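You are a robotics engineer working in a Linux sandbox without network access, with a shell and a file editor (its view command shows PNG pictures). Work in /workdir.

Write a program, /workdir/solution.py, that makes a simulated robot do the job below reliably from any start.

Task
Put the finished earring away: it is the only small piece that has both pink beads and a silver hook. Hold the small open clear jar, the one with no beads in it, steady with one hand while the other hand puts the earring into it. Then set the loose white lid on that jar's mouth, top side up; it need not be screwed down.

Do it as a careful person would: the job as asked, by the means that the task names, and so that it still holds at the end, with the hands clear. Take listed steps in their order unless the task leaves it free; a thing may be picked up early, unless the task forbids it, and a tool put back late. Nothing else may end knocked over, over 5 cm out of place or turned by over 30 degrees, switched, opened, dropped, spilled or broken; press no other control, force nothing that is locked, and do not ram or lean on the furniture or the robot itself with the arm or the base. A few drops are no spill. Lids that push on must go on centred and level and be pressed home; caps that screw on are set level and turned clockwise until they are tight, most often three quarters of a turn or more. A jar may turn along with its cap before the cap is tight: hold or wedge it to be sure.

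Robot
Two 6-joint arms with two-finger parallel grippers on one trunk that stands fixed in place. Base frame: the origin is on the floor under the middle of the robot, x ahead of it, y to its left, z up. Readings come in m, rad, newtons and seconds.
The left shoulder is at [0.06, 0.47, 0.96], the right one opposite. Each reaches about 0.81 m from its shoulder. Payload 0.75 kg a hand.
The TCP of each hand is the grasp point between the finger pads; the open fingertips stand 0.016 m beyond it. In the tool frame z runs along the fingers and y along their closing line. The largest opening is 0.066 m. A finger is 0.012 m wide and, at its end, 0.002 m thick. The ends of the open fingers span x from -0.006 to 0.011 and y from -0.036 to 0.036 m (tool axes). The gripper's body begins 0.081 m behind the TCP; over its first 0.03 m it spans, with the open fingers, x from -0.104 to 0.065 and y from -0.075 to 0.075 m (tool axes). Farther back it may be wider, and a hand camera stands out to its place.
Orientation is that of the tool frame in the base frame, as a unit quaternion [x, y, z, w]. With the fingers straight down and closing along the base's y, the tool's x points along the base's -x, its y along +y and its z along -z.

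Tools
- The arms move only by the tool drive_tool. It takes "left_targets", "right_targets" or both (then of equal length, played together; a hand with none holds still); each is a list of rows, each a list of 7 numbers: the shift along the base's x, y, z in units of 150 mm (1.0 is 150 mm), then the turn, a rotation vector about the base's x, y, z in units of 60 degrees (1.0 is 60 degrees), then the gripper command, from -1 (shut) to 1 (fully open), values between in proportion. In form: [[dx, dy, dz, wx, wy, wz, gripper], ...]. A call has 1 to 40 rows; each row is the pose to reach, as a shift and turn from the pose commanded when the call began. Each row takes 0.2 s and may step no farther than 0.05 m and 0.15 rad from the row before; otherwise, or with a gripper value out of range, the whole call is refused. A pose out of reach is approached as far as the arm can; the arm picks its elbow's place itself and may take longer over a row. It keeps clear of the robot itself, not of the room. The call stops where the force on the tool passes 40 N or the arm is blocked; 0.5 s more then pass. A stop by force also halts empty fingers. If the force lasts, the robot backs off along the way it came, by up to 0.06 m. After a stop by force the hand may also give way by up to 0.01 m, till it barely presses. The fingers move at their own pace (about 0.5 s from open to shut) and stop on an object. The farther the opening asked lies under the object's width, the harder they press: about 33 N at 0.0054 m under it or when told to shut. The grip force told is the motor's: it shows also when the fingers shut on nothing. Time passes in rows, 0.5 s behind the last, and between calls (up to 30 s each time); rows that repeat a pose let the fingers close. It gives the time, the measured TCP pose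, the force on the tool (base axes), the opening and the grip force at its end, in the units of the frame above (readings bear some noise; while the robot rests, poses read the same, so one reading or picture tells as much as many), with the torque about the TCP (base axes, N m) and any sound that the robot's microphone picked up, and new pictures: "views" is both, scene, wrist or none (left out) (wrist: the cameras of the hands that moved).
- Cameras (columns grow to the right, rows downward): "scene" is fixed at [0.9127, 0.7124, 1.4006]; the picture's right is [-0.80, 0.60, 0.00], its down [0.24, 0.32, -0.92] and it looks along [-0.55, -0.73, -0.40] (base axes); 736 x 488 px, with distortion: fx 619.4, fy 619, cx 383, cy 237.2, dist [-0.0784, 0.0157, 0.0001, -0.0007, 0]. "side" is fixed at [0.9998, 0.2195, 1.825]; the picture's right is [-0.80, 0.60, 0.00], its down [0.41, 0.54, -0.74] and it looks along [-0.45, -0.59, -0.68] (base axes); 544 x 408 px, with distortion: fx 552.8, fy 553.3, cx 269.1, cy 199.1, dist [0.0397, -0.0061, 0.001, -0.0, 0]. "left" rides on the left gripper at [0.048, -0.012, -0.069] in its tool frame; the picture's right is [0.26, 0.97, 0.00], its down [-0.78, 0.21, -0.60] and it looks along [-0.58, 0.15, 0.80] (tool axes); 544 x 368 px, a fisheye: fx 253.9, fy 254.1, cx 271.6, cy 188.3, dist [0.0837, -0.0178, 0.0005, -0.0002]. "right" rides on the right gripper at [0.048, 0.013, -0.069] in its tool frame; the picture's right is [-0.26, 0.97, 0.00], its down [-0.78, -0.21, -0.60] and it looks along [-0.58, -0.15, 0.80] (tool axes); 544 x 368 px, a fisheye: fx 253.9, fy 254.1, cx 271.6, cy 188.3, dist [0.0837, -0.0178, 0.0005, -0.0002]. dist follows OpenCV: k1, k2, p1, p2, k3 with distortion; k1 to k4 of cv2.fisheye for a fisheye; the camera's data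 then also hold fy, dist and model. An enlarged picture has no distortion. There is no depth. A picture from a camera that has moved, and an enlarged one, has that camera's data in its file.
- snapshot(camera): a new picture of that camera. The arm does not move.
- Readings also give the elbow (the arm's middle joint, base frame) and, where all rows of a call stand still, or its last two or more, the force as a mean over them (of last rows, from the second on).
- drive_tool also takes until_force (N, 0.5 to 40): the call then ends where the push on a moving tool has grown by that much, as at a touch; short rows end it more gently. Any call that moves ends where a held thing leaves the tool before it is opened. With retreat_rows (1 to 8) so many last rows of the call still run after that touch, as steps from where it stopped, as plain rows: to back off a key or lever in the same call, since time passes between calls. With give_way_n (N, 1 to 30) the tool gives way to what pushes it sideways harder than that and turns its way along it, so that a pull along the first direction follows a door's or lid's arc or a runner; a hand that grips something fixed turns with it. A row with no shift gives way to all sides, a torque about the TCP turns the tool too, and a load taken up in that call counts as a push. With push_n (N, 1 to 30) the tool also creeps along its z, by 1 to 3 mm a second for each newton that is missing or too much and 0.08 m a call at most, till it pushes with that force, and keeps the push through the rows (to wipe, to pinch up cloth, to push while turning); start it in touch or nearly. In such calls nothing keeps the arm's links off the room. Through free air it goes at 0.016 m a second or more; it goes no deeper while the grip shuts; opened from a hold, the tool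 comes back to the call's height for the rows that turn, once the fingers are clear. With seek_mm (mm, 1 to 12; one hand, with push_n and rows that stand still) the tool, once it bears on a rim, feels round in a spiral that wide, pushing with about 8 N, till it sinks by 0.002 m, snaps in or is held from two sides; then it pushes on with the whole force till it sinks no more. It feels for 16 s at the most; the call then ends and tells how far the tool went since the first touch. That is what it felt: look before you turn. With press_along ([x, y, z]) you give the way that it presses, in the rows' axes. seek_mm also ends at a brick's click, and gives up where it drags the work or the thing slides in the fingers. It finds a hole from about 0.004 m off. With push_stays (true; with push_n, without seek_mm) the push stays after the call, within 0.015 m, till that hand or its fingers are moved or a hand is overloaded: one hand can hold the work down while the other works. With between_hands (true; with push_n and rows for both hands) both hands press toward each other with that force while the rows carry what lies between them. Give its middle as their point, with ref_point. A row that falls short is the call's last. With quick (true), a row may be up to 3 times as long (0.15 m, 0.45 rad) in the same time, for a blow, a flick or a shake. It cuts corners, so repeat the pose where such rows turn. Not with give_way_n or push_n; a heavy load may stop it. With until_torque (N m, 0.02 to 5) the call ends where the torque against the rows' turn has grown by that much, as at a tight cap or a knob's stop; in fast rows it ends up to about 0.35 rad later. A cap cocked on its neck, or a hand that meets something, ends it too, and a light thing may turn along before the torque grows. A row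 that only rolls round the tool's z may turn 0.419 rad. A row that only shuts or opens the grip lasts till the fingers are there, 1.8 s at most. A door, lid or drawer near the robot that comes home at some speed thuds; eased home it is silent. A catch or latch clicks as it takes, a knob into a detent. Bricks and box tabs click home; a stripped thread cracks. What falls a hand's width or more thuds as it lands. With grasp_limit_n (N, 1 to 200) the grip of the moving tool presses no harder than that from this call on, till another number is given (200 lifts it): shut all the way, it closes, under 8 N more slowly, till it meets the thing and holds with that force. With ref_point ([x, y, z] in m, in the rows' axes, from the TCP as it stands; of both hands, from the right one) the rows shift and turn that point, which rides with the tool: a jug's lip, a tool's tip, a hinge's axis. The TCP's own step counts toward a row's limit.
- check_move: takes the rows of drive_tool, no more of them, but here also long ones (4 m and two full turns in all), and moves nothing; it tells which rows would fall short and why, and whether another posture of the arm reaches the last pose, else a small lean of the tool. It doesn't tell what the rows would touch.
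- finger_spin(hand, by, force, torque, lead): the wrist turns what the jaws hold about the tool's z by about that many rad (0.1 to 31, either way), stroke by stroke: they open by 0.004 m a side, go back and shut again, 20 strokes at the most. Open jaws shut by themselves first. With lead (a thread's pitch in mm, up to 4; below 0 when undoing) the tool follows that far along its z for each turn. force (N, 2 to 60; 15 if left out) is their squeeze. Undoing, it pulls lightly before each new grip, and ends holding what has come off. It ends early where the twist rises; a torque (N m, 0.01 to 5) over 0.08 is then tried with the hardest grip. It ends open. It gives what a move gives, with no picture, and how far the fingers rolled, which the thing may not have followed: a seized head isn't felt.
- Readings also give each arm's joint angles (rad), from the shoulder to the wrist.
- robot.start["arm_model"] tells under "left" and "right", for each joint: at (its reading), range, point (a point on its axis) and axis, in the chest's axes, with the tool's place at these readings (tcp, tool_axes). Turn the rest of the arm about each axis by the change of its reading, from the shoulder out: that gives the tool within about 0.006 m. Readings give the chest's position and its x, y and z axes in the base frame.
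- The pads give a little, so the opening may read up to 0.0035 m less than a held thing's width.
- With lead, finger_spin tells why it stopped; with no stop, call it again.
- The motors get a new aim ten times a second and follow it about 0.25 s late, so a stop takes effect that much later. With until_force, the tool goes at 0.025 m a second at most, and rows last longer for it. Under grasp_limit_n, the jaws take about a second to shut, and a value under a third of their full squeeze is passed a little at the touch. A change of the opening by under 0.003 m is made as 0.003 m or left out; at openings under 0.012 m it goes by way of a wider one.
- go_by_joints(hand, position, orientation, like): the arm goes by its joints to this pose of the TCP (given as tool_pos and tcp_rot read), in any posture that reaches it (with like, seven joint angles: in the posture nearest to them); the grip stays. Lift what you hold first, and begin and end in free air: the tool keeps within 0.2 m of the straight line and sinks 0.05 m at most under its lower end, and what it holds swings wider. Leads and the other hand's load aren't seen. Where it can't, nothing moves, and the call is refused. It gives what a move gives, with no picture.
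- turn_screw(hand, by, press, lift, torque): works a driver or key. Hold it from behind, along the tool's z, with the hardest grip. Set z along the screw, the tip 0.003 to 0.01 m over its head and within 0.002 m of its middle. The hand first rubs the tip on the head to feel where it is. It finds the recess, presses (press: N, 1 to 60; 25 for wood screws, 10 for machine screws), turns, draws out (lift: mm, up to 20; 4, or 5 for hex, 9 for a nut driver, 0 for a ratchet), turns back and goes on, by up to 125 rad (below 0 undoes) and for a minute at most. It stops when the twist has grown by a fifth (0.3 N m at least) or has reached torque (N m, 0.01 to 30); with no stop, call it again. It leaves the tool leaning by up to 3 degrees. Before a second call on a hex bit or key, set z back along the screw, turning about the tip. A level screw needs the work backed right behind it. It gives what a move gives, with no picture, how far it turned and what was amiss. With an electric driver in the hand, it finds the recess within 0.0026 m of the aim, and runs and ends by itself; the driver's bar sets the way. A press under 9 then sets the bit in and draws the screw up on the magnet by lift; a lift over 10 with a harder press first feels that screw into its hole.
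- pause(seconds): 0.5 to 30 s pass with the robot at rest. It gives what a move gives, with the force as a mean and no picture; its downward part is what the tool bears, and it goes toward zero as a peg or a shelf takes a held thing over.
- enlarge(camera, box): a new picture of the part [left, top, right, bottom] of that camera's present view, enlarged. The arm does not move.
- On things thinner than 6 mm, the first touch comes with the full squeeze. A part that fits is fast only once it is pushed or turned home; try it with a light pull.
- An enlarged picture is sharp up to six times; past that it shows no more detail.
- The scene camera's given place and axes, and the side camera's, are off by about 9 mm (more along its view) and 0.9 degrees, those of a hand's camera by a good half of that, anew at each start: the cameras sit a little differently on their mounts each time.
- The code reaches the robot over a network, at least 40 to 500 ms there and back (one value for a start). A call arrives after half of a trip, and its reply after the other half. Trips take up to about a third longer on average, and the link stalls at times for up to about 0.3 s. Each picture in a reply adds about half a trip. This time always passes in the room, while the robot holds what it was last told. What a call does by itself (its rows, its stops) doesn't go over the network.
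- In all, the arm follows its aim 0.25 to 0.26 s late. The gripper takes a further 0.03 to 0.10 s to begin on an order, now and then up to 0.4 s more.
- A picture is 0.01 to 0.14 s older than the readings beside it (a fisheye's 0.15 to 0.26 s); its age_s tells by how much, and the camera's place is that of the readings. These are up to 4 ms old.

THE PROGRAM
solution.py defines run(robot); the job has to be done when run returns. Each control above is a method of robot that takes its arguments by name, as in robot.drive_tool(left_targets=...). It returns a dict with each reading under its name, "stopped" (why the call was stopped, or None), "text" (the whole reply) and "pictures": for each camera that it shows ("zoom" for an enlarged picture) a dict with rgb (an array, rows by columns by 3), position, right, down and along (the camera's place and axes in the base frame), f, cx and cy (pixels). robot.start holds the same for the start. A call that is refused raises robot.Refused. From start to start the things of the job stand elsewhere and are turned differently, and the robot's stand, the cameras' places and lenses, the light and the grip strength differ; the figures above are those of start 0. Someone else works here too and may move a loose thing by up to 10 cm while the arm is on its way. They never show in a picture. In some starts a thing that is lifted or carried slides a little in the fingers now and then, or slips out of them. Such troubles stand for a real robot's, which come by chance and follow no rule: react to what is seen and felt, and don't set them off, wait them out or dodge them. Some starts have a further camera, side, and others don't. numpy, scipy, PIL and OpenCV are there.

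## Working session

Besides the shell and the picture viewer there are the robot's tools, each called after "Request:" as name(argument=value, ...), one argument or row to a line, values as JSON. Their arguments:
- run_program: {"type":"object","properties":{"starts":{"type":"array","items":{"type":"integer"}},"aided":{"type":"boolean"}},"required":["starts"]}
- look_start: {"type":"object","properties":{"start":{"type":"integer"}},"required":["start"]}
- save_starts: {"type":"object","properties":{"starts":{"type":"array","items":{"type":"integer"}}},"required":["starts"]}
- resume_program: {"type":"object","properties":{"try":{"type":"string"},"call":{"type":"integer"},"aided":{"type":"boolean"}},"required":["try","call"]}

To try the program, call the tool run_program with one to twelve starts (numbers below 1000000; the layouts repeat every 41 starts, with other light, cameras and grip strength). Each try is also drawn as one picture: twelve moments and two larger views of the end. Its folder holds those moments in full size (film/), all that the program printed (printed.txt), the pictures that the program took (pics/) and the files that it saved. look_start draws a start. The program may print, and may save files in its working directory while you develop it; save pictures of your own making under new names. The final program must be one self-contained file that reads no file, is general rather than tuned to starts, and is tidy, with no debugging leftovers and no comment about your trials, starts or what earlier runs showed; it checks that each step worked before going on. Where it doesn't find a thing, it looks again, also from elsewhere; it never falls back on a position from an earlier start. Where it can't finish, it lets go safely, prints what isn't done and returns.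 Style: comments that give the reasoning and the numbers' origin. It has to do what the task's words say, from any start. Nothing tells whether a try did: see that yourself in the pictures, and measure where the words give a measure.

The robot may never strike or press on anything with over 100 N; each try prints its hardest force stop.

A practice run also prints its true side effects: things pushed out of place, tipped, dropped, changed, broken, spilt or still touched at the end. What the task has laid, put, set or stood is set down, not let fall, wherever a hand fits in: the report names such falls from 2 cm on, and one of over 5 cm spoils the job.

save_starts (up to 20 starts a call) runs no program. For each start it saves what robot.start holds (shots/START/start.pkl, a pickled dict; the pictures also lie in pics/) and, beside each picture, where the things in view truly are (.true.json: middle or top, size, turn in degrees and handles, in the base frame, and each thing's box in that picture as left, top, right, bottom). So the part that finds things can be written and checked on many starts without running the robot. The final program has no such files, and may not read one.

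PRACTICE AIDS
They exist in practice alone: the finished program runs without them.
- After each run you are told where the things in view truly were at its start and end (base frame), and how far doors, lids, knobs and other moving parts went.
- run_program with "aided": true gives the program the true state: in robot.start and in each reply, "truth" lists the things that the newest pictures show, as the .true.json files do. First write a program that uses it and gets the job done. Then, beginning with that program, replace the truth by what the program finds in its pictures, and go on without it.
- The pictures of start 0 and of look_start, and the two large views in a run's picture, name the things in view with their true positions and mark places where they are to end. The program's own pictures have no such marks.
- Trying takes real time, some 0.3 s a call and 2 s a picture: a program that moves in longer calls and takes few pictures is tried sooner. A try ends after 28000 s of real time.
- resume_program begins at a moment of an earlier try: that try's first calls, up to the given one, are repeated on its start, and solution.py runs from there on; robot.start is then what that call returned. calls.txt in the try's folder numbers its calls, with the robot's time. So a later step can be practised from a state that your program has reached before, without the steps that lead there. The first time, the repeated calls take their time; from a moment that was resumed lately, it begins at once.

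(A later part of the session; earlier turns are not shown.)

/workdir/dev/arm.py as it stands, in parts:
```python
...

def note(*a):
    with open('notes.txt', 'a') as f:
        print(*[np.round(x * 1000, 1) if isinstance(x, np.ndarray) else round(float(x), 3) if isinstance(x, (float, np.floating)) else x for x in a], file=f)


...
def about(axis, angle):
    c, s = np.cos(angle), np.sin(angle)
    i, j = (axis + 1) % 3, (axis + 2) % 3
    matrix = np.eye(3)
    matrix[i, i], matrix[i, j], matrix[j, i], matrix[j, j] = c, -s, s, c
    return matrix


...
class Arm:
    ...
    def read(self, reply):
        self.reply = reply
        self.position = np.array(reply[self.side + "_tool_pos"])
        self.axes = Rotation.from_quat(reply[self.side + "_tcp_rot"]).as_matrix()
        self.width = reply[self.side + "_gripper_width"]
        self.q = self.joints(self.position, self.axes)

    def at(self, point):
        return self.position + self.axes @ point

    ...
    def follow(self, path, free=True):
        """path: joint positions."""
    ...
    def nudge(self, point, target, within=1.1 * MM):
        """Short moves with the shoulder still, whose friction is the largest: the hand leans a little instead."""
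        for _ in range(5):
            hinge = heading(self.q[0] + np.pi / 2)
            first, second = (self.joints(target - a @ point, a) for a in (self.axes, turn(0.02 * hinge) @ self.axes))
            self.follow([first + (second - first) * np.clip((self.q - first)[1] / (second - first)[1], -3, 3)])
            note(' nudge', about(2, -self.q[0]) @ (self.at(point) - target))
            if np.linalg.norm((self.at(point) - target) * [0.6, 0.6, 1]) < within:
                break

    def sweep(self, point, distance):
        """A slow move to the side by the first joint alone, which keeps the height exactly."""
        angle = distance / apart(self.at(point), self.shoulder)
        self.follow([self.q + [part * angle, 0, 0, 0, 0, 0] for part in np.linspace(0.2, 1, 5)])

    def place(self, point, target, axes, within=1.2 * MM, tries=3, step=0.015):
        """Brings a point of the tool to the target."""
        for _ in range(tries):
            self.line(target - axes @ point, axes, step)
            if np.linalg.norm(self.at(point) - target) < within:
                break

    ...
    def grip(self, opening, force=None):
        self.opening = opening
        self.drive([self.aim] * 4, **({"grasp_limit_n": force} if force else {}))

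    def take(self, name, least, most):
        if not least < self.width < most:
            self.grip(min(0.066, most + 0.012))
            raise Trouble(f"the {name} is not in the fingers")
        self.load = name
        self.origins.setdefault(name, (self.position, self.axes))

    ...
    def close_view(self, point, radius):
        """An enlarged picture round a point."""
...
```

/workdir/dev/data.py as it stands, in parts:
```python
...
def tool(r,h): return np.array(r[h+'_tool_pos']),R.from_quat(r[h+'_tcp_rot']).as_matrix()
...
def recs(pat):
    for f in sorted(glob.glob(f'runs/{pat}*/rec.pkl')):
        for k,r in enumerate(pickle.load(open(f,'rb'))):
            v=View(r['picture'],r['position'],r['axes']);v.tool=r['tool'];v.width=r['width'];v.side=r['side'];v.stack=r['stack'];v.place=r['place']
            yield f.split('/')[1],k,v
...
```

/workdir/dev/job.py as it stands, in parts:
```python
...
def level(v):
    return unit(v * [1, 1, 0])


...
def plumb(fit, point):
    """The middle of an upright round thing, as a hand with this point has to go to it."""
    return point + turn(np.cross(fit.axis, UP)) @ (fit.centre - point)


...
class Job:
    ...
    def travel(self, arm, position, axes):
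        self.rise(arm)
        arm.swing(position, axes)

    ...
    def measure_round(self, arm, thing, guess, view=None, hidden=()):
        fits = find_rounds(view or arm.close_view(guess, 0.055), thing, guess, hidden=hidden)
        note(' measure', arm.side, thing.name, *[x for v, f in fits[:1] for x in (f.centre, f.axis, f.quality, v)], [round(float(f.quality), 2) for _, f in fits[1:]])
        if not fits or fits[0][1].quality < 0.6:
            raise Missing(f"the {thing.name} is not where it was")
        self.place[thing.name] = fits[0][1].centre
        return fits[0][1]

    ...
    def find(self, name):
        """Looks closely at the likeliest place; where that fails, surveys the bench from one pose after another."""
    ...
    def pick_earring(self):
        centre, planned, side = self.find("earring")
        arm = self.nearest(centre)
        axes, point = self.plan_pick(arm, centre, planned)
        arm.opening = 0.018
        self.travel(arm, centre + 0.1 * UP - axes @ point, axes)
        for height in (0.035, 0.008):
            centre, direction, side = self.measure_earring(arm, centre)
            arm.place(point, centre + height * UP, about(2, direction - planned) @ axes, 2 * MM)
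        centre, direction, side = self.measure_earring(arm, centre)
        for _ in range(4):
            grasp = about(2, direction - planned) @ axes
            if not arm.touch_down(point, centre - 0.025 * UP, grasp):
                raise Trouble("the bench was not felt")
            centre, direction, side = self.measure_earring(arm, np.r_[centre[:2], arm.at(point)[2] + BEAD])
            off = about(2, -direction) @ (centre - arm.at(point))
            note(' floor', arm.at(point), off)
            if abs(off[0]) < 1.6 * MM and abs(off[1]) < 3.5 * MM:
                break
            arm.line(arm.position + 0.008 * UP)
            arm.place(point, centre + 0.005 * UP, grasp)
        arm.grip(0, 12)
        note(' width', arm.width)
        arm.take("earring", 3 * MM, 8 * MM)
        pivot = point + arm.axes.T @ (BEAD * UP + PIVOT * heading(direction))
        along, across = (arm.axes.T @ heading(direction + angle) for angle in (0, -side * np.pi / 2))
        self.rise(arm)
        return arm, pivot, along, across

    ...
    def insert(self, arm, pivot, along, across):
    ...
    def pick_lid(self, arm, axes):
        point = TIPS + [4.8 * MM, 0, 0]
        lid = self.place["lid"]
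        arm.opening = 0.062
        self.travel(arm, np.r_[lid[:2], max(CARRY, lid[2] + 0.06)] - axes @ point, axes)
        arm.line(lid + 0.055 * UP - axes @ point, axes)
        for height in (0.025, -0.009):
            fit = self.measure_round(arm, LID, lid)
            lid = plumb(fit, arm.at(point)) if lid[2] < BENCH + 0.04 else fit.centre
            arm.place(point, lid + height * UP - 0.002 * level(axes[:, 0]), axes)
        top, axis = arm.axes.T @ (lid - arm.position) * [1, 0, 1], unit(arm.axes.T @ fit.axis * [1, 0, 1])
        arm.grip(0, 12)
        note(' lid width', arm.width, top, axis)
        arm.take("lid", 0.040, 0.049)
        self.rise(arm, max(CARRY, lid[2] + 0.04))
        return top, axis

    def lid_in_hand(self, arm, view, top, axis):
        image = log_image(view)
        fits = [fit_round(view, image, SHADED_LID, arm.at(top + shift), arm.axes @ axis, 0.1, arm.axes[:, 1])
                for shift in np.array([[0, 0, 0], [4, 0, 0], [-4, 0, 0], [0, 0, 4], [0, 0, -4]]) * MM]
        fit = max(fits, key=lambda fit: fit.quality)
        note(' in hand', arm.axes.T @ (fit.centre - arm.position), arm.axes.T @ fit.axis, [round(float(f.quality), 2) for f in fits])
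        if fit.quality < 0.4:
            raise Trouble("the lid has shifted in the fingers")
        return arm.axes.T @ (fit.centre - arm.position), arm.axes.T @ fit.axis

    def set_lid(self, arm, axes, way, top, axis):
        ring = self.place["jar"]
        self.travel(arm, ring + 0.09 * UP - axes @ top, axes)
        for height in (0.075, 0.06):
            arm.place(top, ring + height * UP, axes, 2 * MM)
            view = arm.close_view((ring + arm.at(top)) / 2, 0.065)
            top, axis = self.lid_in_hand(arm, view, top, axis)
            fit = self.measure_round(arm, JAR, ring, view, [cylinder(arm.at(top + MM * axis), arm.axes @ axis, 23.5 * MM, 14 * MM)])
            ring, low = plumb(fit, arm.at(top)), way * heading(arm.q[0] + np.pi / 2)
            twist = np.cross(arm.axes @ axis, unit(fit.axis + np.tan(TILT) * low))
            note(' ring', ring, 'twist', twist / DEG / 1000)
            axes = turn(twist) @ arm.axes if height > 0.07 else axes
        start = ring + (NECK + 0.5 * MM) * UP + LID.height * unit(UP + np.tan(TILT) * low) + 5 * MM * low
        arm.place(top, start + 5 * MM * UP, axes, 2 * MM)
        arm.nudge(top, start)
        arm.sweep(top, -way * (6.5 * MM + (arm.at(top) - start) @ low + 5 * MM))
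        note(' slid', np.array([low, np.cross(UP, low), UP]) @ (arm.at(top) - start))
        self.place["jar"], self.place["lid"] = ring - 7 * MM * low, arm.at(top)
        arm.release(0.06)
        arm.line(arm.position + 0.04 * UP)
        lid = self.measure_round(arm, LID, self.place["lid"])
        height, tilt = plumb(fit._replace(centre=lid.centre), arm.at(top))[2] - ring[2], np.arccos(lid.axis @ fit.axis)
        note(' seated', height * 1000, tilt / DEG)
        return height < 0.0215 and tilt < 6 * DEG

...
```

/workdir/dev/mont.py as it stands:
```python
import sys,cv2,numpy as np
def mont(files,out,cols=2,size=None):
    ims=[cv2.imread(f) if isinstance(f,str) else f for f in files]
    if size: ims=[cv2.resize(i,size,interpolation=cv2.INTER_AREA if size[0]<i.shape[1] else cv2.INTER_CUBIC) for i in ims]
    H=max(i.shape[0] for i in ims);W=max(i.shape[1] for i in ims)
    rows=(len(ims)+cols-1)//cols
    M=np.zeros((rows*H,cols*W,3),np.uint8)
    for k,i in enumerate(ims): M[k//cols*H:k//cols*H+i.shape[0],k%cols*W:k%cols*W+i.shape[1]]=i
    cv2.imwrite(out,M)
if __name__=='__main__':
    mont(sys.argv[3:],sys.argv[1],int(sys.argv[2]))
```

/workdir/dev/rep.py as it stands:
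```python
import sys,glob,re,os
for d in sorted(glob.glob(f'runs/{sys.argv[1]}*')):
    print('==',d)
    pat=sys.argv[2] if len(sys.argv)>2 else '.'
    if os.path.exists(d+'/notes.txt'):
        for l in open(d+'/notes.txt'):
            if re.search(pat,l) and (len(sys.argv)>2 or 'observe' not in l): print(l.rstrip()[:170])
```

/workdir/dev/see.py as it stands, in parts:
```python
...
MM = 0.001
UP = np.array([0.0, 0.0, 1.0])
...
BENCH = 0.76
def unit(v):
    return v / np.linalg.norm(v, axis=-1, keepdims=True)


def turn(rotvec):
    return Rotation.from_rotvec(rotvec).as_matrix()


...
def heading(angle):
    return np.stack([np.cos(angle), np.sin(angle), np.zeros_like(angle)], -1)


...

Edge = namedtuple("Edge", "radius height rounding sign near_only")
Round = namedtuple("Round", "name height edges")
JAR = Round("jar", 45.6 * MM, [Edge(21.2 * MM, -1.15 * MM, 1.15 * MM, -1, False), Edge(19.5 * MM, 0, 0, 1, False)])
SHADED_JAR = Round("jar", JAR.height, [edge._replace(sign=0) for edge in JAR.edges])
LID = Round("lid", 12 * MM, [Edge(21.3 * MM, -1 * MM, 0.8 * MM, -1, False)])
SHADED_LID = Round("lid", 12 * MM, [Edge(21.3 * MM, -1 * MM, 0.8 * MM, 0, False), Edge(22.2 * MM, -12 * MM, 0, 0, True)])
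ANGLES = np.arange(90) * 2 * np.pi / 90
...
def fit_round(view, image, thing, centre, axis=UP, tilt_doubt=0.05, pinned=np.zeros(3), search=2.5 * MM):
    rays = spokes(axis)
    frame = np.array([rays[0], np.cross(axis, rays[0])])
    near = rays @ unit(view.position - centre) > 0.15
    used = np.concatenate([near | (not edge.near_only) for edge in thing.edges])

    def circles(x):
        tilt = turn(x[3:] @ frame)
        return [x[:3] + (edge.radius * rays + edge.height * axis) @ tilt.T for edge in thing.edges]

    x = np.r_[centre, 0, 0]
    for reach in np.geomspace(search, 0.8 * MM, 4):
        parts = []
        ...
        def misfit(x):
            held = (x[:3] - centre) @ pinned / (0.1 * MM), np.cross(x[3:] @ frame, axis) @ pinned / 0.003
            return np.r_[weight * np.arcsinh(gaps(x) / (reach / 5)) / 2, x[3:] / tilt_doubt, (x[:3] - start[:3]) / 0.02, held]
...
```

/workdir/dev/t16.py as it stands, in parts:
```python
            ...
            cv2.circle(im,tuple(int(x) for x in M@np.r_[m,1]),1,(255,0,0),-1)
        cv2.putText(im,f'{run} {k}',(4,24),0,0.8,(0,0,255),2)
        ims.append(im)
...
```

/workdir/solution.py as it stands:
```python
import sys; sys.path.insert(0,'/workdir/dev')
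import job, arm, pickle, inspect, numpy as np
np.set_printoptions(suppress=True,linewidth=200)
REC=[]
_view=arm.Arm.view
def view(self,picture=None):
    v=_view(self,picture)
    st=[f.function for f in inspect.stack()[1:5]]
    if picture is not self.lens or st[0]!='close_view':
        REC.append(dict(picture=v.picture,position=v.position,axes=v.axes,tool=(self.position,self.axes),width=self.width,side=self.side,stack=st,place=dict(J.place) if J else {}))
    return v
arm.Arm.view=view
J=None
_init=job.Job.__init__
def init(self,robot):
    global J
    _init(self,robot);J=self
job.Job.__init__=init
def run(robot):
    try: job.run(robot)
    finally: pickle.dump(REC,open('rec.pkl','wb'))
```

View /workdir/v/a.png

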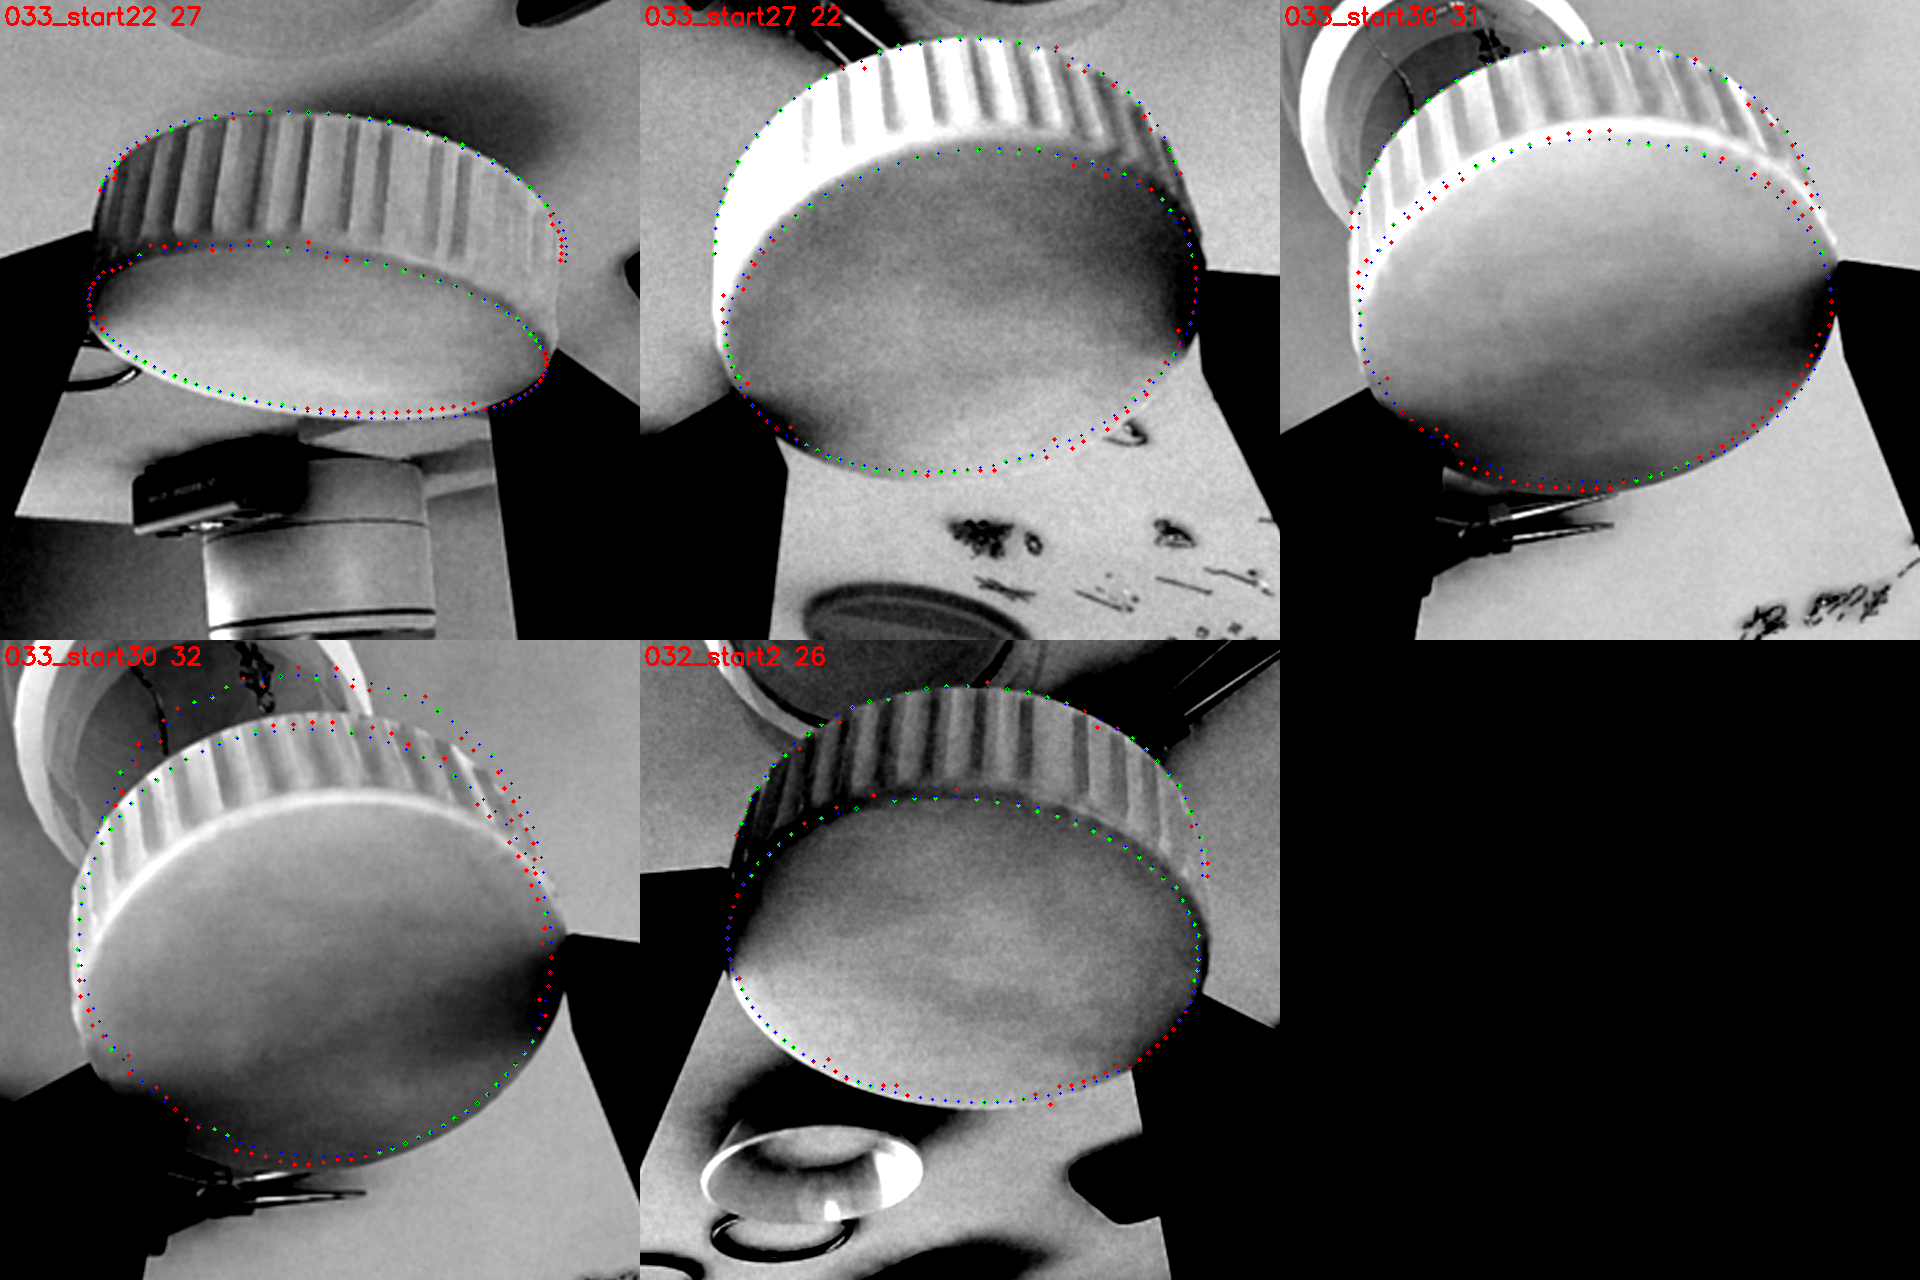

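```bash
cd /workdir; cat > dev/wrapper.py <<'EOF'
import sys; sys.path.insert(0,'/workdir/dev')
import job, arm, pickle, inspect, json, numpy as np
np.set_printoptions(suppress=True,linewidth=200)
REC=[];T={}
MODE=open('/workdir/dev/mode').read().strip()
_view=arm.Arm.view
def view(self,picture=None):
    v=_view(self,picture)
    st=[f.function for f in inspect.stack()[1:5]]
    if picture is not self.lens or st[0]!='close_view':
        REC.append(dict(picture=v.picture,position=v.position,axes=v.axes,tool=(self.position,self.axes),width=self.width,side=self.side,stack=st,place=dict(J.place) if J else {},truth=dict(T),extra=dict(arm.EXTRA)))
        if 'jar lid' in T and 'spare bead jar' in T and ('set_lid' in st or 'hook_lid' in st):
            d=T['jar lid']-T['spare bead jar'];l=arm.heading(self.q[0])
            arm.note('   true lid-jar (rad,tan,z)',np.array([d@l,d@np.cross(arm.UP,l),d[2]]),'jar',T['spare bead jar'])
    return v
arm.Arm.view=view
J=None
_init=job.Job.__init__
def init(self,robot):
    global J
    _init(self,robot);J=self
job.Job.__init__=init
class Spy:
    def __init__(s,r): s.r=r
    def __getattr__(s,n):
        a=getattr(s.r,n)
        if n not in ('snapshot','enlarge'): return a
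        def f(**k):
            rep=a(**k)
            for t in rep.get('truth',[]): T[t['name']]=np.array(t['centre'])
            return rep
        return f
def run(robot):
    if MODE=='lid': job.Job.stow_earring=lambda self: self.find('jar')
    try: job.run(Spy(robot))
    finally: pickle.dump(REC,open('rec.pkl','wb'))
EOF
cp dev/wrapper.py solution.py; echo lid > dev/mode
python - <<'EOF'
s=open('dev/arm.py').read()
s=s.replace("def note(*a):","EXTRA = {}\n\n\ndef note(*a):")
s=s.replace('''            self.follow([first + (second - first) * np.clip((self.q - first)[1] / (second - first)[1], -3, 3)])
            note(' nudge', about(2, -self.q[0]) @ (self.at(point) - target))''','''            goal, was = first + (second - first) * np.clip((self.q - first)[1] / (second - first)[1], -3, 3), self.q
            self.follow([goal])
            note(' nudge', about(2, -self.q[0]) @ (self.at(point) - target), 'want', goal - was, 'got', self.q - was)''')
open('dev/arm.py','w').write(s)
s=open('dev/data.py').read()
s=s.replace("v.place=r['place']","v.place=r['place'];v.truth=r.get('truth');v.extra=r.get('extra')")
open('dev/data.py','w').write(s)

s=open('dev/see.py').read()
s=s.replace('Edge = namedtuple("Edge", "radius height rounding sign near_only")','Edge = namedtuple("Edge", "radius height rounding sign half")')
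s=s.replace("1.15 * MM, -1, False), Edge(19.5 * MM, 0, 0, 1, False)","1.15 * MM, -1, 0), Edge(19.5 * MM, 0, 0, 1, 0)")
s=s.replace("0.8 * MM, -1, False)","0.8 * MM, -1, 0)")
s=s.replace("[Edge(21.3 * MM, -1 * MM, 0.8 * MM, 0, False), Edge(22.2 * MM, -12 * MM, 0, 0, True)]","[Edge(21.3 * MM, -1 * MM, 0.9 * MM, 0, -1), Edge(21.4 * MM, -0.2 * MM, 0, 0, 1), Edge(22.2 * MM, -12 * MM, 0, 0, 1)]")
s=s.replace('''    near = rays @ unit(view.position - centre) > 0.15
    used = np.concatenate([near | (not edge.near_only) for edge in thing.edges])''','''    near = np.where(rays @ unit(view.position - centre) > 0.2, 1, -1)
    used = np.concatenate([near * edge.half >= 0 for edge in thing.edges])''')
s=s.replace("held = (x[:3] - centre) @ pinned / (0.1 * MM), np.cross(x[3:] @ frame, axis) @ pinned / 0.003","held = (x[:3] - centre) @ pinned / (0.5 * MM), np.cross(x[3:] @ frame, axis) @ pinned / 0.02")
open('dev/see.py','w').write(s)

s=open('dev/job.py').read()
old=s[s.index("        for height in (0.025, -0.009):"):s.index("        top, axis = arm.axes.T @ (lid - arm.position)")]
new='''        for height in (0.025, -0.006):
            fit = self.measure_round(arm, LID, lid)
            lid = plumb(fit, arm.at(point)) if lid[2] < BENCH + 0.04 else fit.centre
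            grasp = lid + 0.003 * level(axes[:, 0])
            arm.place(point, grasp + height * UP, axes, 2 * MM)
        arm.nudge(point, grasp - 0.0095 * UP, 1.5 * MM)
'''
s=s.replace(old,new)
s=s.replace('''        arm.take("lid", 0.040, 0.049)
''','''        arm.take("lid", 0.040, 0.049)
        EXTRA.update(top=top, axis=axis)
        top, axis = self.lid_in_hand(arm, arm.close_view(arm.at(top), 0.04), top, axis)
''')
s=s.replace('''        arm.nudge(top, start)
        arm.sweep(top, -way * (6.5 * MM + (arm.at(top) - start) @ low + 5 * MM))
''','''        arm.nudge(top, start)
        EXTRA.update(top2=top, axis2=axis, ring=ring, upright=fit.axis, low=low)
        arm.close_view(ring, 0.045)
        arm.sweep(top, -way * (6.5 * MM + (arm.at(top) - start) @ low + 5 * MM))
        arm.close_view(ring, 0.045)
''')
s=s.replace("return height < 0.0215 and","return 0.014 < height < 0.0215 and")
s=s.replace('''        fit = max(fits, key=lambda fit: fit.quality)
''','''        fit = max(fits, key=lambda fit: fit.quality - np.linalg.norm(fit.centre - arm.at(top)) / 0.03)
''')
s=s.replace('''        return arm.axes.T @ (fit.centre - arm.position), arm.axes.T @ fit.axis
''','''        return arm.axes.T @ (fit.centre - arm.position), arm.axes.T @ fit.axis
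''')
open('dev/job.py','w').write(s)
EOF
python dev/t16.py
```

```text
033_start22 27 [0.0055 0.0003 0.0084] [-0.5793  0.036  -0.8143] 0.7692307692307693 (544, 544, 3)
033_start27 22 [ 0.0087 -0.0001  0.0124] [-0.388  -0.0097 -0.9216] 0.691559083335059 (544, 544, 3)
033_start30 31 [0.0091 0.0003 0.0085] [-0.3397  0.1174 -0.9332] 0.8165137614678899 (544, 544, 3)
033_start30 32 [0.0133 0.0004 0.0102] [-0.0772  0.0123 -0.9969] 0.5067844428769365 (544, 544, 3)
032_start2 26 [0.0055 0.0001 0.009 ] [-0.4157  0.0109 -0.9094] 0.711340206185567 (544, 544, 3)
```

```bash
cd /workdir; python - <<'EOF'
s=open('dev/job.py').read()
old=s[s.index("        for height in (0.025, -0.006):"):s.index("        arm.grip(0, 12)\n        note(' lid width'")]
new='''        planned = axes
        for height in (0.025, -0.005):
            fit = self.measure_round(arm, LID, lid)
            lid = plumb(fit, arm.at(point)) if lid[2] < BENCH + 0.04 else fit.centre
            grasp = lid + 0.003 * level(axes[:, 0])
            axes = turn(np.cross(UP, fit.axis)) @ planned if height > 0 else axes
            arm.place(point, grasp + height * UP, axes, 2 * MM)
        arm.nudge(point, grasp - 0.0095 * UP, 1.5 * MM)
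        top, axis = arm.axes.T @ (lid - arm.position) * [1, 0, 1], arm.axes.T @ fit.axis
'''
s=s.replace(old,new)
s=s.replace('''        self.travel(arm, ring + 0.09 * UP - axes @ top, axes)
''','''        self.travel(arm, ring + 0.09 * UP - axes @ top, axes)
''')
open('dev/job.py','w').write(s)
EOF
```

```text
(no output)
```

Request:
run_program(
  starts=[22,27,30,6],
  aided=true,
)

```text
start 22: the program ran to its end; ended at 716 s after 247 calls; force stops 0; side effects: none; picture: runs/034_start22/film.png
truly, at the start (base frame, m): spare bead jar middle [0.475, -0.089, 0.789], turned 51.0 degrees; bead earring middle [0.406, -0.151, 0.761], turned -164.0 degrees; jar lid middle [0.43, 0.17, 0.766], turned -90.0 degrees; bead drop middle [0.4, -0.136, 0.763], turned to -60.6 degrees (shut -125.0, open 125.0); round-nose pliers handle middle [0.532, -0.055, 0.766], turned to -0.0 degrees (shut 0.0, open 15.0); round-nose pliers middle [0.557, -0.052, 0.766], turned -90.0 degrees; sorting dish middle [0.6, -0.2, 0.772], turned -90.0 degrees
truly, at the end (base frame, m): spare bead jar middle [0.48, -0.084, 0.789], turned 55.0 degrees; bead earring middle [0.406, -0.151, 0.761], turned -164.0 degrees; jar lid middle [0.48, -0.084, 0.818], turned -15.0 degrees; sorting dish middle [0.58, 0.38, 0.772], turned -90.0 degrees; sponge middle [0.58, -0.48, 0.776]; bead drop middle [0.4, -0.136, 0.763], turned to -60.6 degrees (shut -125.0, open 125.0); brass bangle middle [0.62, -0.37, 0.762], turned -90.0 degrees; sorting dish middle [0.6, -0.2, 0.772], turned -90.0 degrees; water jug middle [0.63, -0.625, 0.832], turned -70.0 degrees; steel bangle middle [0.65, -0.285, 0.762], turned -90.0 degrees; sorting dish middle [0.66, 0.47, 0.772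], turned -90.0 degrees
truly, parts that move: bead drop turns from -125 (shut) to 125 (open) degrees: -60.6 at the start, -60.6 to -60.6 on the way, -60.6 at the end; round-nose pliers handle turns from 0 (shut) to 15 (open) degrees: -0 at the start, -0 to -0 on the way, -0 at the end; flat-nose pliers handle turns from 0 (shut) to 24 (open) degrees: -0 at the start, -0 to -0 on the way, -0 at the end; kitchen scale tare button slides from 0 (shut) to 2 (open) mm: -0 at the start, -0 to -0 on the way, -0 at the end; cleaner time key slides from 0 (shut) to 2 (open) mm: -0 at the start, -0 to -0 on the way, -0 at the end; cleaner start key slides from 0 (shut) to 2 (open) mm: -0 at the start, -0 to -0 on the way, -0 at the end; cleaner lid turns from 0 (shut) to 100 (open) degrees: -0 at the start, -0 to -0 on the way, -0 at the end
the left hand cannot reach [-1.01378792  0.09391522  0.          0.316668    1.1759191   0.0808397 ]: letting go
the jar is not where it was: looking for it again
the lid sits askew: letting go
the lid was not found: letting go
the lid was not found: letting go
Not done: the earring is in the jar, but the lid is not seated on it.

start 27: the program ran to its end; ended at 99 s after 43 calls; force stops 0; side effects: none; picture: runs/034_start27/film.png
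truly, at the start (base frame, m): spare bead jar middle [0.483, -0.119, 0.789], turned -6.0 degrees; bead earring middle [0.476, -0.173, 0.761], turned 93.0 degrees; jar lid middle [0.43, 0.07, 0.766], turned -90.0 degrees; bead drop middle [0.491, -0.17, 0.763], turned to -60.6 degrees (shut -125.0, open 125.0); head pin middle [0.568, 0.164, 0.761], turned 160.0 degrees; head pin middle [0.572, 0.164, 0.761], turned 164.0 degrees; head pin middle [0.576, 0.163, 0.761], turned 169.0 degrees; head pin middle [0.581, 0.163, 0.761], turned 174.0 degrees; head pin middle [0.585, 0.166, 0.761], turned 178.0 degrees; head pin middle [0.589, 0.163, 0.761], turned -178.0 degrees; round-nose pliers handle middle [0.532, -0.155, 0.766], turned to -0.0 degrees (shut 0.0, open 15.0); bead link middle [0.622, 0.013, 0.763], turned 66.0 degrees; round-nose pliers middle [0.557, -0.152, 0.766], turned -90.0 degrees; sorting dish middle [0.58, 0.28, 0.772], turned -90.0 degrees; sorting dish middle [0.6, -0.3, 0.772], turned -90.0 degrees
truly, at the end (base frame, m): spare bead jar middle [0.486, -0.122, 0.789], turned -6.0 degrees; bead earring middle [0.476, -0.173, 0.761], turned 93.0 degrees; jar lid middle [0.486, -0.122, 0.818], turned -101.0 degrees; kitchen scale tare button middle [0.524, 0.515, 0.779], slid to -0.0 (shut 0.0, open 0.002); sorting dish middle [0.58, 0.28, 0.772], turned -90.0 degrees; bead drop middle [0.491, -0.17, 0.763], turned to -60.6 degrees (shut -125.0, open 125.0); sorting dish middle [0.6, -0.3, 0.772], turned -90.0 degrees; brass bangle middle [0.62, -0.47, 0.762], turned -90.0 degrees; sponge middle [0.58, -0.58, 0.776]; round-nose pliers handle middle [0.532, -0.155, 0.766], turned to -0.0 degrees (shut 0.0, open 15.0); steel bangle middle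 [0.65, -0.385, 0.762], turned -90.0 degrees; round-nose pliers middle [0.557, -0.152, 0.766], turned -90.0 degrees; kitchen scale middle [0.61, 0.57, 0.769], turned -90.0 degrees; sorting dish middle [0.66, 0.37, 0.772], turned -90.0 degrees; head pin middle [0.568, 0.164, 0.761], turned 160.0 degrees; head pin middle [0.572, 0.164, 0.761], turned 164.0 degrees
truly, parts that move: bead drop turns from -125 (shut) to 125 (open) degrees: -60.6 at the start, -60.6 to -60.6 on the way, -60.6 at the end; round-nose pliers handle turns from 0 (shut) to 15 (open) degrees: -0 at the start, -0 to -0 on the way, -0 at the end; flat-nose pliers handle turns from 0 (shut) to 24 (open) degrees: -0 at the start, -0 to -0 on the way, -0 at the end; kitchen scale tare button slides from 0 (shut) to 2 (open) mm: -0 at the start, -0 to -0 on the way, -0 at the end

start 30: the program ran to its end; ended at 101 s after 42 calls; force stops 0; side effects: none; picture: runs/034_start30/film.png
truly, at the start (base frame, m): spare bead jar middle [0.381, -0.13, 0.789], turned -156.0 degrees; bead earring middle [0.437, -0.177, 0.761], turned -177.0 degrees; jar lid middle [0.38, 0.07, 0.766], turned -90.0 degrees; bead drop middle [0.434, -0.162, 0.763], turned to -60.6 degrees (shut -125.0, open 125.0); round-nose pliers handle middle [0.482, -0.155, 0.766], turned to -0.0 degrees (shut 0.0, open 15.0); round-nose pliers middle [0.507, -0.152, 0.766], turned -90.0 degrees; sorting dish middle [0.55, -0.3, 0.772], turned -90.0 degrees; sorting dish middle [0.53, 0.28, 0.772], turned -90.0 degrees; steel bangle middle [0.6, -0.385, 0.762], turned -90.0 degrees; brass bangle middle [0.57, -0.47, 0.762], turned -90.0 degrees
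truly, at the end (base frame, m): spare bead jar middle [0.385, -0.137, 0.789], turned -159.0 degrees; bead earring middle [0.437, -0.177, 0.761], turned -177.0 degrees; jar lid middle [0.385, -0.137, 0.818], turned -92.0 degrees; kitchen scale tare button middle [0.474, 0.515, 0.779], slid to -0.0 (shut 0.0, open 0.002); sorting dish middle [0.53, 0.28, 0.772], turned -90.0 degrees; sorting dish middle [0.55, -0.3, 0.772], turned -90.0 degrees; bead drop middle [0.434, -0.162, 0.763], turned to -60.6 degrees (shut -125.0, open 125.0); brass bangle middle [0.57, -0.47, 0.762], turned -90.0 degrees; sponge middle [0.53, -0.58, 0.776]; steel bangle middle [0.6, -0.385, 0.762], turned -90.0 degrees; sorting dish middle [0.61, 0.37, 0.772], turned -90.0 degrees; round-nose pliers handle middle [0.482, -0.155, 0.766], turned to -0.0 degrees (shut 0.0, open 15.0); kitchen scale middle [0.56, 0.57, 0.769], turned -90.0 degrees; round-nose pliers middle [0.507, -0.152, 0.766], turned -90.0 degrees; head pin middle [0.518, 0.164, 0.761], turned 160.0 degrees; head pin middle [0.522, 0.164, 0.761], turned 164.0 degrees
truly, parts that move: bead drop turns from -125 (shut) to 125 (open) degrees: -60.6 at the start, -60.6 to -60.6 on the way, -60.6 at the end; round-nose pliers handle turns from 0 (shut) to 15 (open) degrees: -0 at the start, -0 to -0 on the way, -0 at the end; flat-nose pliers handle turns from 0 (shut) to 24 (open) degrees: -0 at the start, -0 to -0 on the way, -0 at the end; kitchen scale tare button slides from 0 (shut) to 2 (open) mm: -0 at the start, -0 to -0 on the way, -0 at the end

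start 6: the program ran to its end; ended at 91 s after 39 calls; force stops 0; side effects: none; picture: runs/034_start6/film.png
truly, at the start (base frame, m): spare bead jar middle [0.381, 0.073, 0.789], turned 116.0 degrees; bead earring middle [0.386, -0.083, 0.761], turned -149.0 degrees; jar lid middle [0.38, 0.17, 0.766], turned -90.0 degrees; bead drop middle [0.375, -0.07, 0.763], turned to -60.6 degrees (shut -125.0, open 125.0); round-nose pliers handle middle [0.482, -0.055, 0.766], turned to -0.0 degrees (shut 0.0, open 15.0); round-nose pliers middle [0.507, -0.051, 0.766], turned -90.0 degrees; sorting dish middle [0.55, -0.2, 0.772], turned -90.0 degrees; ear hook middle [0.571, 0.07, 0.761], turned 9.0 degrees; ear hook middle [0.57, 0.069, 0.761], turned -166.0 degrees; ear hook middle [0.57, 0.095, 0.761], turned -92.0 degrees; ear hook middle [0.571, 0.1, 0.761], turned -5.0 degrees; steel bangle middle [0.6, -0.285, 0.762], turned -90.0 degrees; ear hook middle [0.555, 0.126, 0.761], turned -29.0 degrees; bead link middle [0.572, 0.113, 0.763], turned 66.0 degrees; brass bangle middle [0.57, -0.37, 0.762], turned -90.0 degrees; flat-nose pliers middle [0.689, -0.014, 0.765], turned -90.0 degrees
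truly, at the end (base frame, m): spare bead jar middle [0.374, 0.07, 0.789], turned 113.0 degrees; bead earring middle [0.386, -0.083, 0.761], turned -149.0 degrees; jar lid middle [0.374, 0.07, 0.818], turned -90.0 degrees; sorting dish middle [0.53, 0.38, 0.772], turned -90.0 degrees; sponge middle [0.53, -0.48, 0.776]; brass bangle middle [0.57, -0.37, 0.762], turned -90.0 degrees; sorting dish middle [0.55, -0.2, 0.772], turned -90.0 degrees; sorting dish middle [0.61, 0.47, 0.772], turned -90.0 degrees; steel bangle middle [0.6, -0.285, 0.762], turned -90.0 degrees; water jug middle [0.58, -0.625, 0.832], turned -70.0 degrees; bead drop middle [0.375, -0.07, 0.763], turned to -60.6 degrees (shut -125.0, open 125.0); spacer bead middle [0.505, 0.132, 0.762], turned -20.0 degrees; spacer bead middle [0.518, 0.132, 0.762], turned 55.0 degrees; ear hook middle [0.555, 0.126, 0.761], turned -29.0 degrees; kitchen scale middle [0.56, 0.67, 0.769], turned -90.0 degrees; round-nose pliers handle middle [0.482, -0.055, 0.766], turned to -0.0 degrees (shut 0.0, open 15.0)
truly, parts that move: bead drop turns from -125 (shut) to 125 (open) degrees: -60.6 at the start, -60.6 to -60.6 on the way, -60.6 at the end; round-nose pliers handle turns from 0 (shut) to 15 (open) degrees: -0 at the start, -0 to -0 on the way, -0 at the end; flat-nose pliers handle turns from 0 (shut) to 24 (open) degrees: -0 at the start, -0 to -0 on the way, -0 at the end
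```

```bash
cd /workdir; python dev/rep.py 034_start22 | head -52; for s in 27 30 6; do python dev/rep.py 034_start$s | sed -n '/^lid plan/,$p' | grep -v 'measure'; done
```

```text
== runs/034_start22
 measure left lid [428.9 196.5 773.4] [ -2.1  85.7 996.3] 0.967 0.761 [0.96, 0.96, 0.93]
 measure right jar [471.6 -87.3 811.8] [ 51.7 -21.5 998.4] 0.911 0.605 [0.9, 0.92, 0.89]
 measure left lid [429.  194.1 773.1] [-19.1  83.9 996.3] 0.956 0.745 [0.91, 0.9, 0.9]
lid plan ('left', 35, 50, (-1, 120), 0.43, 0.17)
 measure left lid [421.3 178.1 768.2] [  6.  -46.  998.9] 0.967 0.742 [0.97, 0.97, 0.97]
 measure left lid [423.9 175.4 768.7] [  4.5 -41.5 999.1] 0.956 0.673 [0.97, 0.94, 0.94]
 nudge [-0.6 -1.3  0.7] want [ -3.4   0.   15.9  -8.5 -27.2  16.7] got [ -6.1  -0.5  13.   -7.5 -21.3  14.5]
 lid width 0.044 [2.4 0.  9.5] [-569.1    9.1 -822.2]
 in hand [1.5 0.2 9.5] [-560.9   18.6 -827.7] [0.92, 0.61, 0.93, 0.92, 0.93]
   true lid-jar (rad,tan,z) [ -2.2 -10.5 102. ] jar [475. -89. 789.]
 in hand [1.6 0.4 9.9] [-552.3   20.1 -833.4] [0.76, 0.59, 0.57, 0.72, 0.73]
 measure left jar [486.5 -71.7 799. ] [ -30.4 -137.3  990.1] 0.914 0.48 [0.91, 0.92, 0.54]
 ring [483.8 -83.9 797.2] twist [ 8.7 -2.5  1.4]
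   true lid-jar (rad,tan,z) [-5.  -0.4 69. ] jar [475. -89. 789.]
 in hand [ 1.4  0.3 10.1] [-552.9   14.2 -833.1] [0.8, 0.62, 0.56, 0.78, 0.79]
 measure left jar [492.4 -84.8 811.3] [ -47.2 -113.1  992.5] 0.81 0.304 [0.82, 0.6, 0.51]
 ring [490.1 -90.2 811.4] twist [-1.4 -0.5 -0.5]
!! the left hand cannot reach [-1.01378792  0.09391522  0.          0.316668    1.1759191   0.0808397 ]
 measure left lid [434.9 192.4 774.1] [-41.8  37.8 998.4] 0.9 0.69 [0.88, 0.81, 0.81]
lid plan ('left', 40, 40, (-1, 120), 0.44, 0.15)
 measure left lid [425.3 177.5 769.1] [  2.5 -41.5 999.1] 0.956 0.721 [0.97, 0.96, 0.97]
 measure left lid [427.8 174.6 769.8] [  3.  -40.1 999.2] 0.978 0.679 [0.96, 0.98, 0.97]
 nudge [ 0.  -0.8  0.3] want [ -2.    0.   11.9  -3.6 -21.9  13.2] got [ -4.7   1.4  12.2  -2.  -23.3  13. ]
 lid width 0.044 [ 1.1 -0.  10.2] [-634.8   15.7 -772.5]
 in hand [ 0.9  0.2 10.9] [-626.    21.7 -779.5] [0.85, 0.85, 0.59, 0.85, 0.86]
   true lid-jar (rad,tan,z) [  6.2  10.3 102. ] jar [475. -89. 789.]
 in hand [ 0.8  0.2 11.6] [-616.2   23.9 -787.2] [0.8, 0.58, 0.39, 0.79, 0.54]
 measure left jar [ 526.2 -110.5  826.3] [ -31.2 -156.5  987.2] 0.497 0.186 [0.44, 0.32]
!! the jar is not where it was
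 measure right jar [471.6 -88.1 810.9] [ 50.1 -18.8 998.6] 0.883 0.58 [0.88, 0.89, 0.88]
   true lid-jar (rad,tan,z) [ -2.   -8.3 102. ] jar [475. -89. 789.]
 in hand [ 0.8  0.2 11.4] [-617.6   22.4 -786.1] [0.77, 0.64, 0.42, 0.8, 0.76]
 measure left jar [485.8 -72.3 797.1] [ -37.1 -138.8  989.6] 0.905 0.419 [0.9, 0.56, 0.52]
 ring [482.5 -84.6 795.4] twist [ 8.9 -2.9  1.4]
   true lid-jar (rad,tan,z) [-0.8 -3.1 69. ] jar [475. -89. 789.]
 in hand [ 0.6  0.1 11.5] [-616.5   17.  -787.1] [0.82, 0.67, 0.62, 0.82, 0.82]
 measure left jar [486.7 -75.  799.8] [ -37.6 -138.3  989.7] 0.875 0.442 [0.86, 0.51, 0.52]
 ring [484.6 -82.8 798.7] twist [-0.3 -0.  -0.1]
 nudge [ 0.2 -0.1  2. ] want [ -0.1   0.   16.4   9.9 -25.4 -14.4] got [ -0.3   1.   11.6   9.  -20.2 -11.4]
 nudge [-0.4 -0.2  0.4] want [ 0.2  0.   7.7  3.7 -8.8 -5.1] got [-0.1  1.4  8.3  2.9 -6.3 -4.1]
   true lid-jar (rad,tan,z) [-1.5 -6.1 37. ] jar [475. -89. 789.]
   true lid-jar (rad,tan,z) [-0.5 -0.8 37. ] jar [481. -84. 789.]
 slid [-12.5  -0.6   0.1]
   true lid-jar (rad,tan,z) [ 0.  0. 29.] jar [480. -84. 789.]
 measure left lid [ 523.6 -111.8  820.8] [ -44.8 -146.5  988.2] 0.922 0.504 [0.62, 0.37]
 seated 25.634 0.633
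!! the lid sits askew
 measure right lid [ 599.5 -195.4  771.9] [-54.7 114.9 991.9] 0.48 0.237 [0.47, 0.46, 0.36]
 measure right lid []
 measure right lid []
 measure right lid [ 594.2 -196.1  782.9] [-107.7  258.7  959.9] 0.554 0.263 [0.53, 0.43, 0.4]
lid plan ('right', 25, 240, (1, 230), 0.25, 0.06)
 nudge [ 1.  -1.   2.4] want [ -1.    0.   15.8   2.8 -24.9  -4.7] got [ -2.5   0.    8.1   2.3 -18.9  -4.3]
 nudge [ 0.  -0.4 -1.3] want [ 1.7  0.   8.1 -0.2 -7.1  1.2] got [  1.3   0.2  13.9  -0.3 -15.6   0.1]
 lid width 0.044 [1.3 0.  7.4] [-429.2    0.7 -903.2]
 in hand [1.3 0.2 8. ] [-430.8   16.1 -902.3] [0.76, 0.5, 0.48, 0.77, 0.77]
   true lid-jar (rad,tan,z) [-1.5  2.8 90. ] jar [ 483. -119.  789.]
 in hand [1.3 0.1 8.5] [-408.6   -0.6 -912.7] [0.83, 0.63, 0.51, 0.85, 0.85]
 ring [ 486.3 -124.1  806.5] twist [-0.4  2.4 -0.5]
   true lid-jar (rad,tan,z) [ 0.8 -2.1 72. ] jar [ 483. -119.  789.]
 in hand [1.3 0.  8.4] [-409.    -5.1 -912.5] [0.69, 0.53, 0.45, 0.69, 0.61]
 ring [ 485.6 -123.4  806.6] twist [ 0.1 -0.3  0.1]
 nudge [ 0.7 -0.7  1.5] want [ -2.4   0.   30.3 -14.9 -49.3  17.3] got [ -2.9  -0.5  23.5 -16.4 -41.1  20.7]
 nudge [1.  1.7 0.4] want [ 1.4  0.   6.5 -4.  -7.7  5.8] got [  4.8  -0.    6.2  -6.5 -11.5   8.6]
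 nudge [-1.  -0.7 -0.3] want [-3.7  0.   0.1  4.1  3.8 -7.5] got [ -4.7   0.8   1.7   3.8   6.8 -10. ]
   true lid-jar (rad,tan,z) [-0.2  5.7 37. ] jar [ 483. -119.  789.]
   true lid-jar (rad,tan,z) [-0.1  1.4 37. ] jar [ 487. -123.  789.]
 slid [-10.8   1.4   0. ]
   true lid-jar (rad,tan,z) [ 0.  0. 29.] jar [ 486. -122.  789.]
 seated 18.351 0.187
lid plan ('right', 20, 240, (1, 240), 0.08, 0.05)
 nudge [1.4 0.4 2.7] want [  3.1   0.   16.7  -3.7 -19.5   7.6] got [  4.1  -1.2   5.   -4.2 -10.   10.8]
 nudge [-0.2  0.7 -0.5] want [-0.7  0.   9.  -0.6 -6.9  0.6] got [ 0.1  0.3 11.4  0.5 -9.4 -0.5]
 lid width 0.044 [ 2.3 -0.   7.7] [-345.3    1.2 -938.5]
 in hand [2.3 0.2 8.8] [-339.     6.7 -940.7] [0.88, 0.87, 0.53, 0.87, 0.87]
   true lid-jar (rad,tan,z) [ -6.3 -20.1  83. ] jar [ 381. -130.  789.]
 in hand [2.4 0.  9. ] [-330.     2.9 -944. ] [0.76, 0.43, 0.53, 0.77, 0.76]
 ring [ 381.3 -127.   806.5] twist [-4.5 -3.9 -0.1]
   true lid-jar (rad,tan,z) [-5.2 -1.3 70. ] jar [ 381. -130.  789.]
 in hand [ 2.3 -0.   9.3] [-326.5   -0.5 -945.2] [0.87, 0.62, 0.69, 0.86, 0.86]
 ring [ 383.8 -123.8  809. ] twist [ 1.5 -1.3  0.7]
 nudge [0.9 1.1 0.8] want [ -1.4   0.   21.4 -20.1 -34.6  25.1] got [  0.4   1.8  22.5 -22.6 -39.4  28. ]
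 nudge [-0.2 -0.   0.1] want [-2.6  0.   3.1 -0.2 -2.3 -1.8] got [-3.2 -0.   1.6  4.1  0.8 -3.3]
   true lid-jar (rad,tan,z) [-1.2  5.2 37. ] jar [ 381. -130.  789.]
   true lid-jar (rad,tan,z) [ 0.8  0.6 37. ] jar [ 385. -137.  789.]
 slid [-11.4   1.7   0. ]
   true lid-jar (rad,tan,z) [ 0.  0. 29.] jar [ 385. -137.  789.]
 seated 18.824 1.472
lid plan ('left', 15, 140, (1, 140), 0.09, 0.05)
 nudge [ 0.7 -0.7  1.1] want [  0.2   0.   36.6  -8.6 -80.9   9.9] got [ -2.1   0.1  33.4  -7.  -78.5   9.8]
 lid width 0.044 [3.8 0.  8.6] [-294.9   -2.6 -955.5]
 in hand [4.1 0.1 9.4] [-287.1  -16.  -957.8] [0.68, 0.68, 0.4, 0.66, 0.68]
   true lid-jar (rad,tan,z) [-2.5 -8.6 86. ] jar [381.  73. 789.]
 in hand [ 3.9  0.2 10.4] [-256.7  -14.8 -966.4] [0.66, 0.49, 0.56, 0.67, 0.68]
 ring [382.   73.4 809.9] twist [-2.6  2.4  0.1]
   true lid-jar (rad,tan,z) [ 0.  0. 73.] jar [381.  73. 789.]
 in hand [ 3.8  0.4 10.8] [-256.2  -16.6 -966.5] [0.75, 0.49, 0.56, 0.73, 0.74]
 ring [383.1  73.4 809.4] twist [-0.8 -0.2  0.2]
 nudge [ 0.4 -0.7  1. ] want [ -0.2   0.   19.2 -12.5 -35.3  18.7] got [ -0.8   1.   17.9 -15.6 -34.6  22.3]
 nudge [-0.6  0.7 -1. ] want [ 1.4  0.   4.2 -2.4 -4.6  4.5] got [ 4.3  0.2  9.5 -9.7 -8.9  7.5]
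   true lid-jar (rad,tan,z) [ 0.2  7.1 36. ] jar [381.  73. 789.]
   true lid-jar (rad,tan,z) [ 0.   1.4 37. ] jar [374.  69. 789.]
 slid [-12.6   2.5  -0.9]
   true lid-jar (rad,tan,z) [ 0.  0. 29.] jar [374.  70. 789.]
 seated 17.581 2.927
```

```bash
cd /workdir; cat > dev/t15.py <<'EOF'
from data import *
from job import *
from mont import mont
import time,sys
ims=[]
for pat in sys.argv[1:]:
  for run,k,v in recs(pat):
    if v.stack[0]=='close_view' and ('set_lid' in v.stack):
        im=v.rgb.astype(np.uint8)[...,::-1].copy()
        cv2.putText(im,f'{run} {k}',(4,24),0,0.8,(0,0,255),2)
        print(run,k,v.tool[0],v.tool[1][:,2],v.picture.get('age_s'))
        ims.append(cv2.resize(im,(400,400),interpolation=cv2.INTER_AREA))
mont(ims,'v/a.png',4)
EOF
python dev/t15.py 034_start22
```

```text
034_start22 13 [ 0.4672 -0.0854  0.8956] [ 0.447  -0.3799 -0.8099] 0.247
034_start22 14 [ 0.4786 -0.0821  0.8686] [ 0.4926 -0.2469 -0.8345] 0.233
034_start22 20 [ 0.4869 -0.0799  0.894 ] [ 0.4674 -0.4419 -0.7657] 0.234
034_start22 23 [ 0.4675 -0.0838  0.8939] [ 0.4703 -0.4407 -0.7646] 0.234
034_start22 24 [ 0.4749 -0.0821  0.8647] [ 0.5194 -0.3072 -0.7974] 0.224
034_start22 25 [ 0.4716 -0.0837  0.8331] [ 0.5219 -0.3159 -0.7923] 0.239
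034_start22 26 [ 0.4821 -0.0768  0.8328] [ 0.5298 -0.3097 -0.7895] 0.219
034_start22 27 [ 0.4822 -0.0765  0.869 ] [ 0.5301 -0.306  -0.7908] 0.218
```

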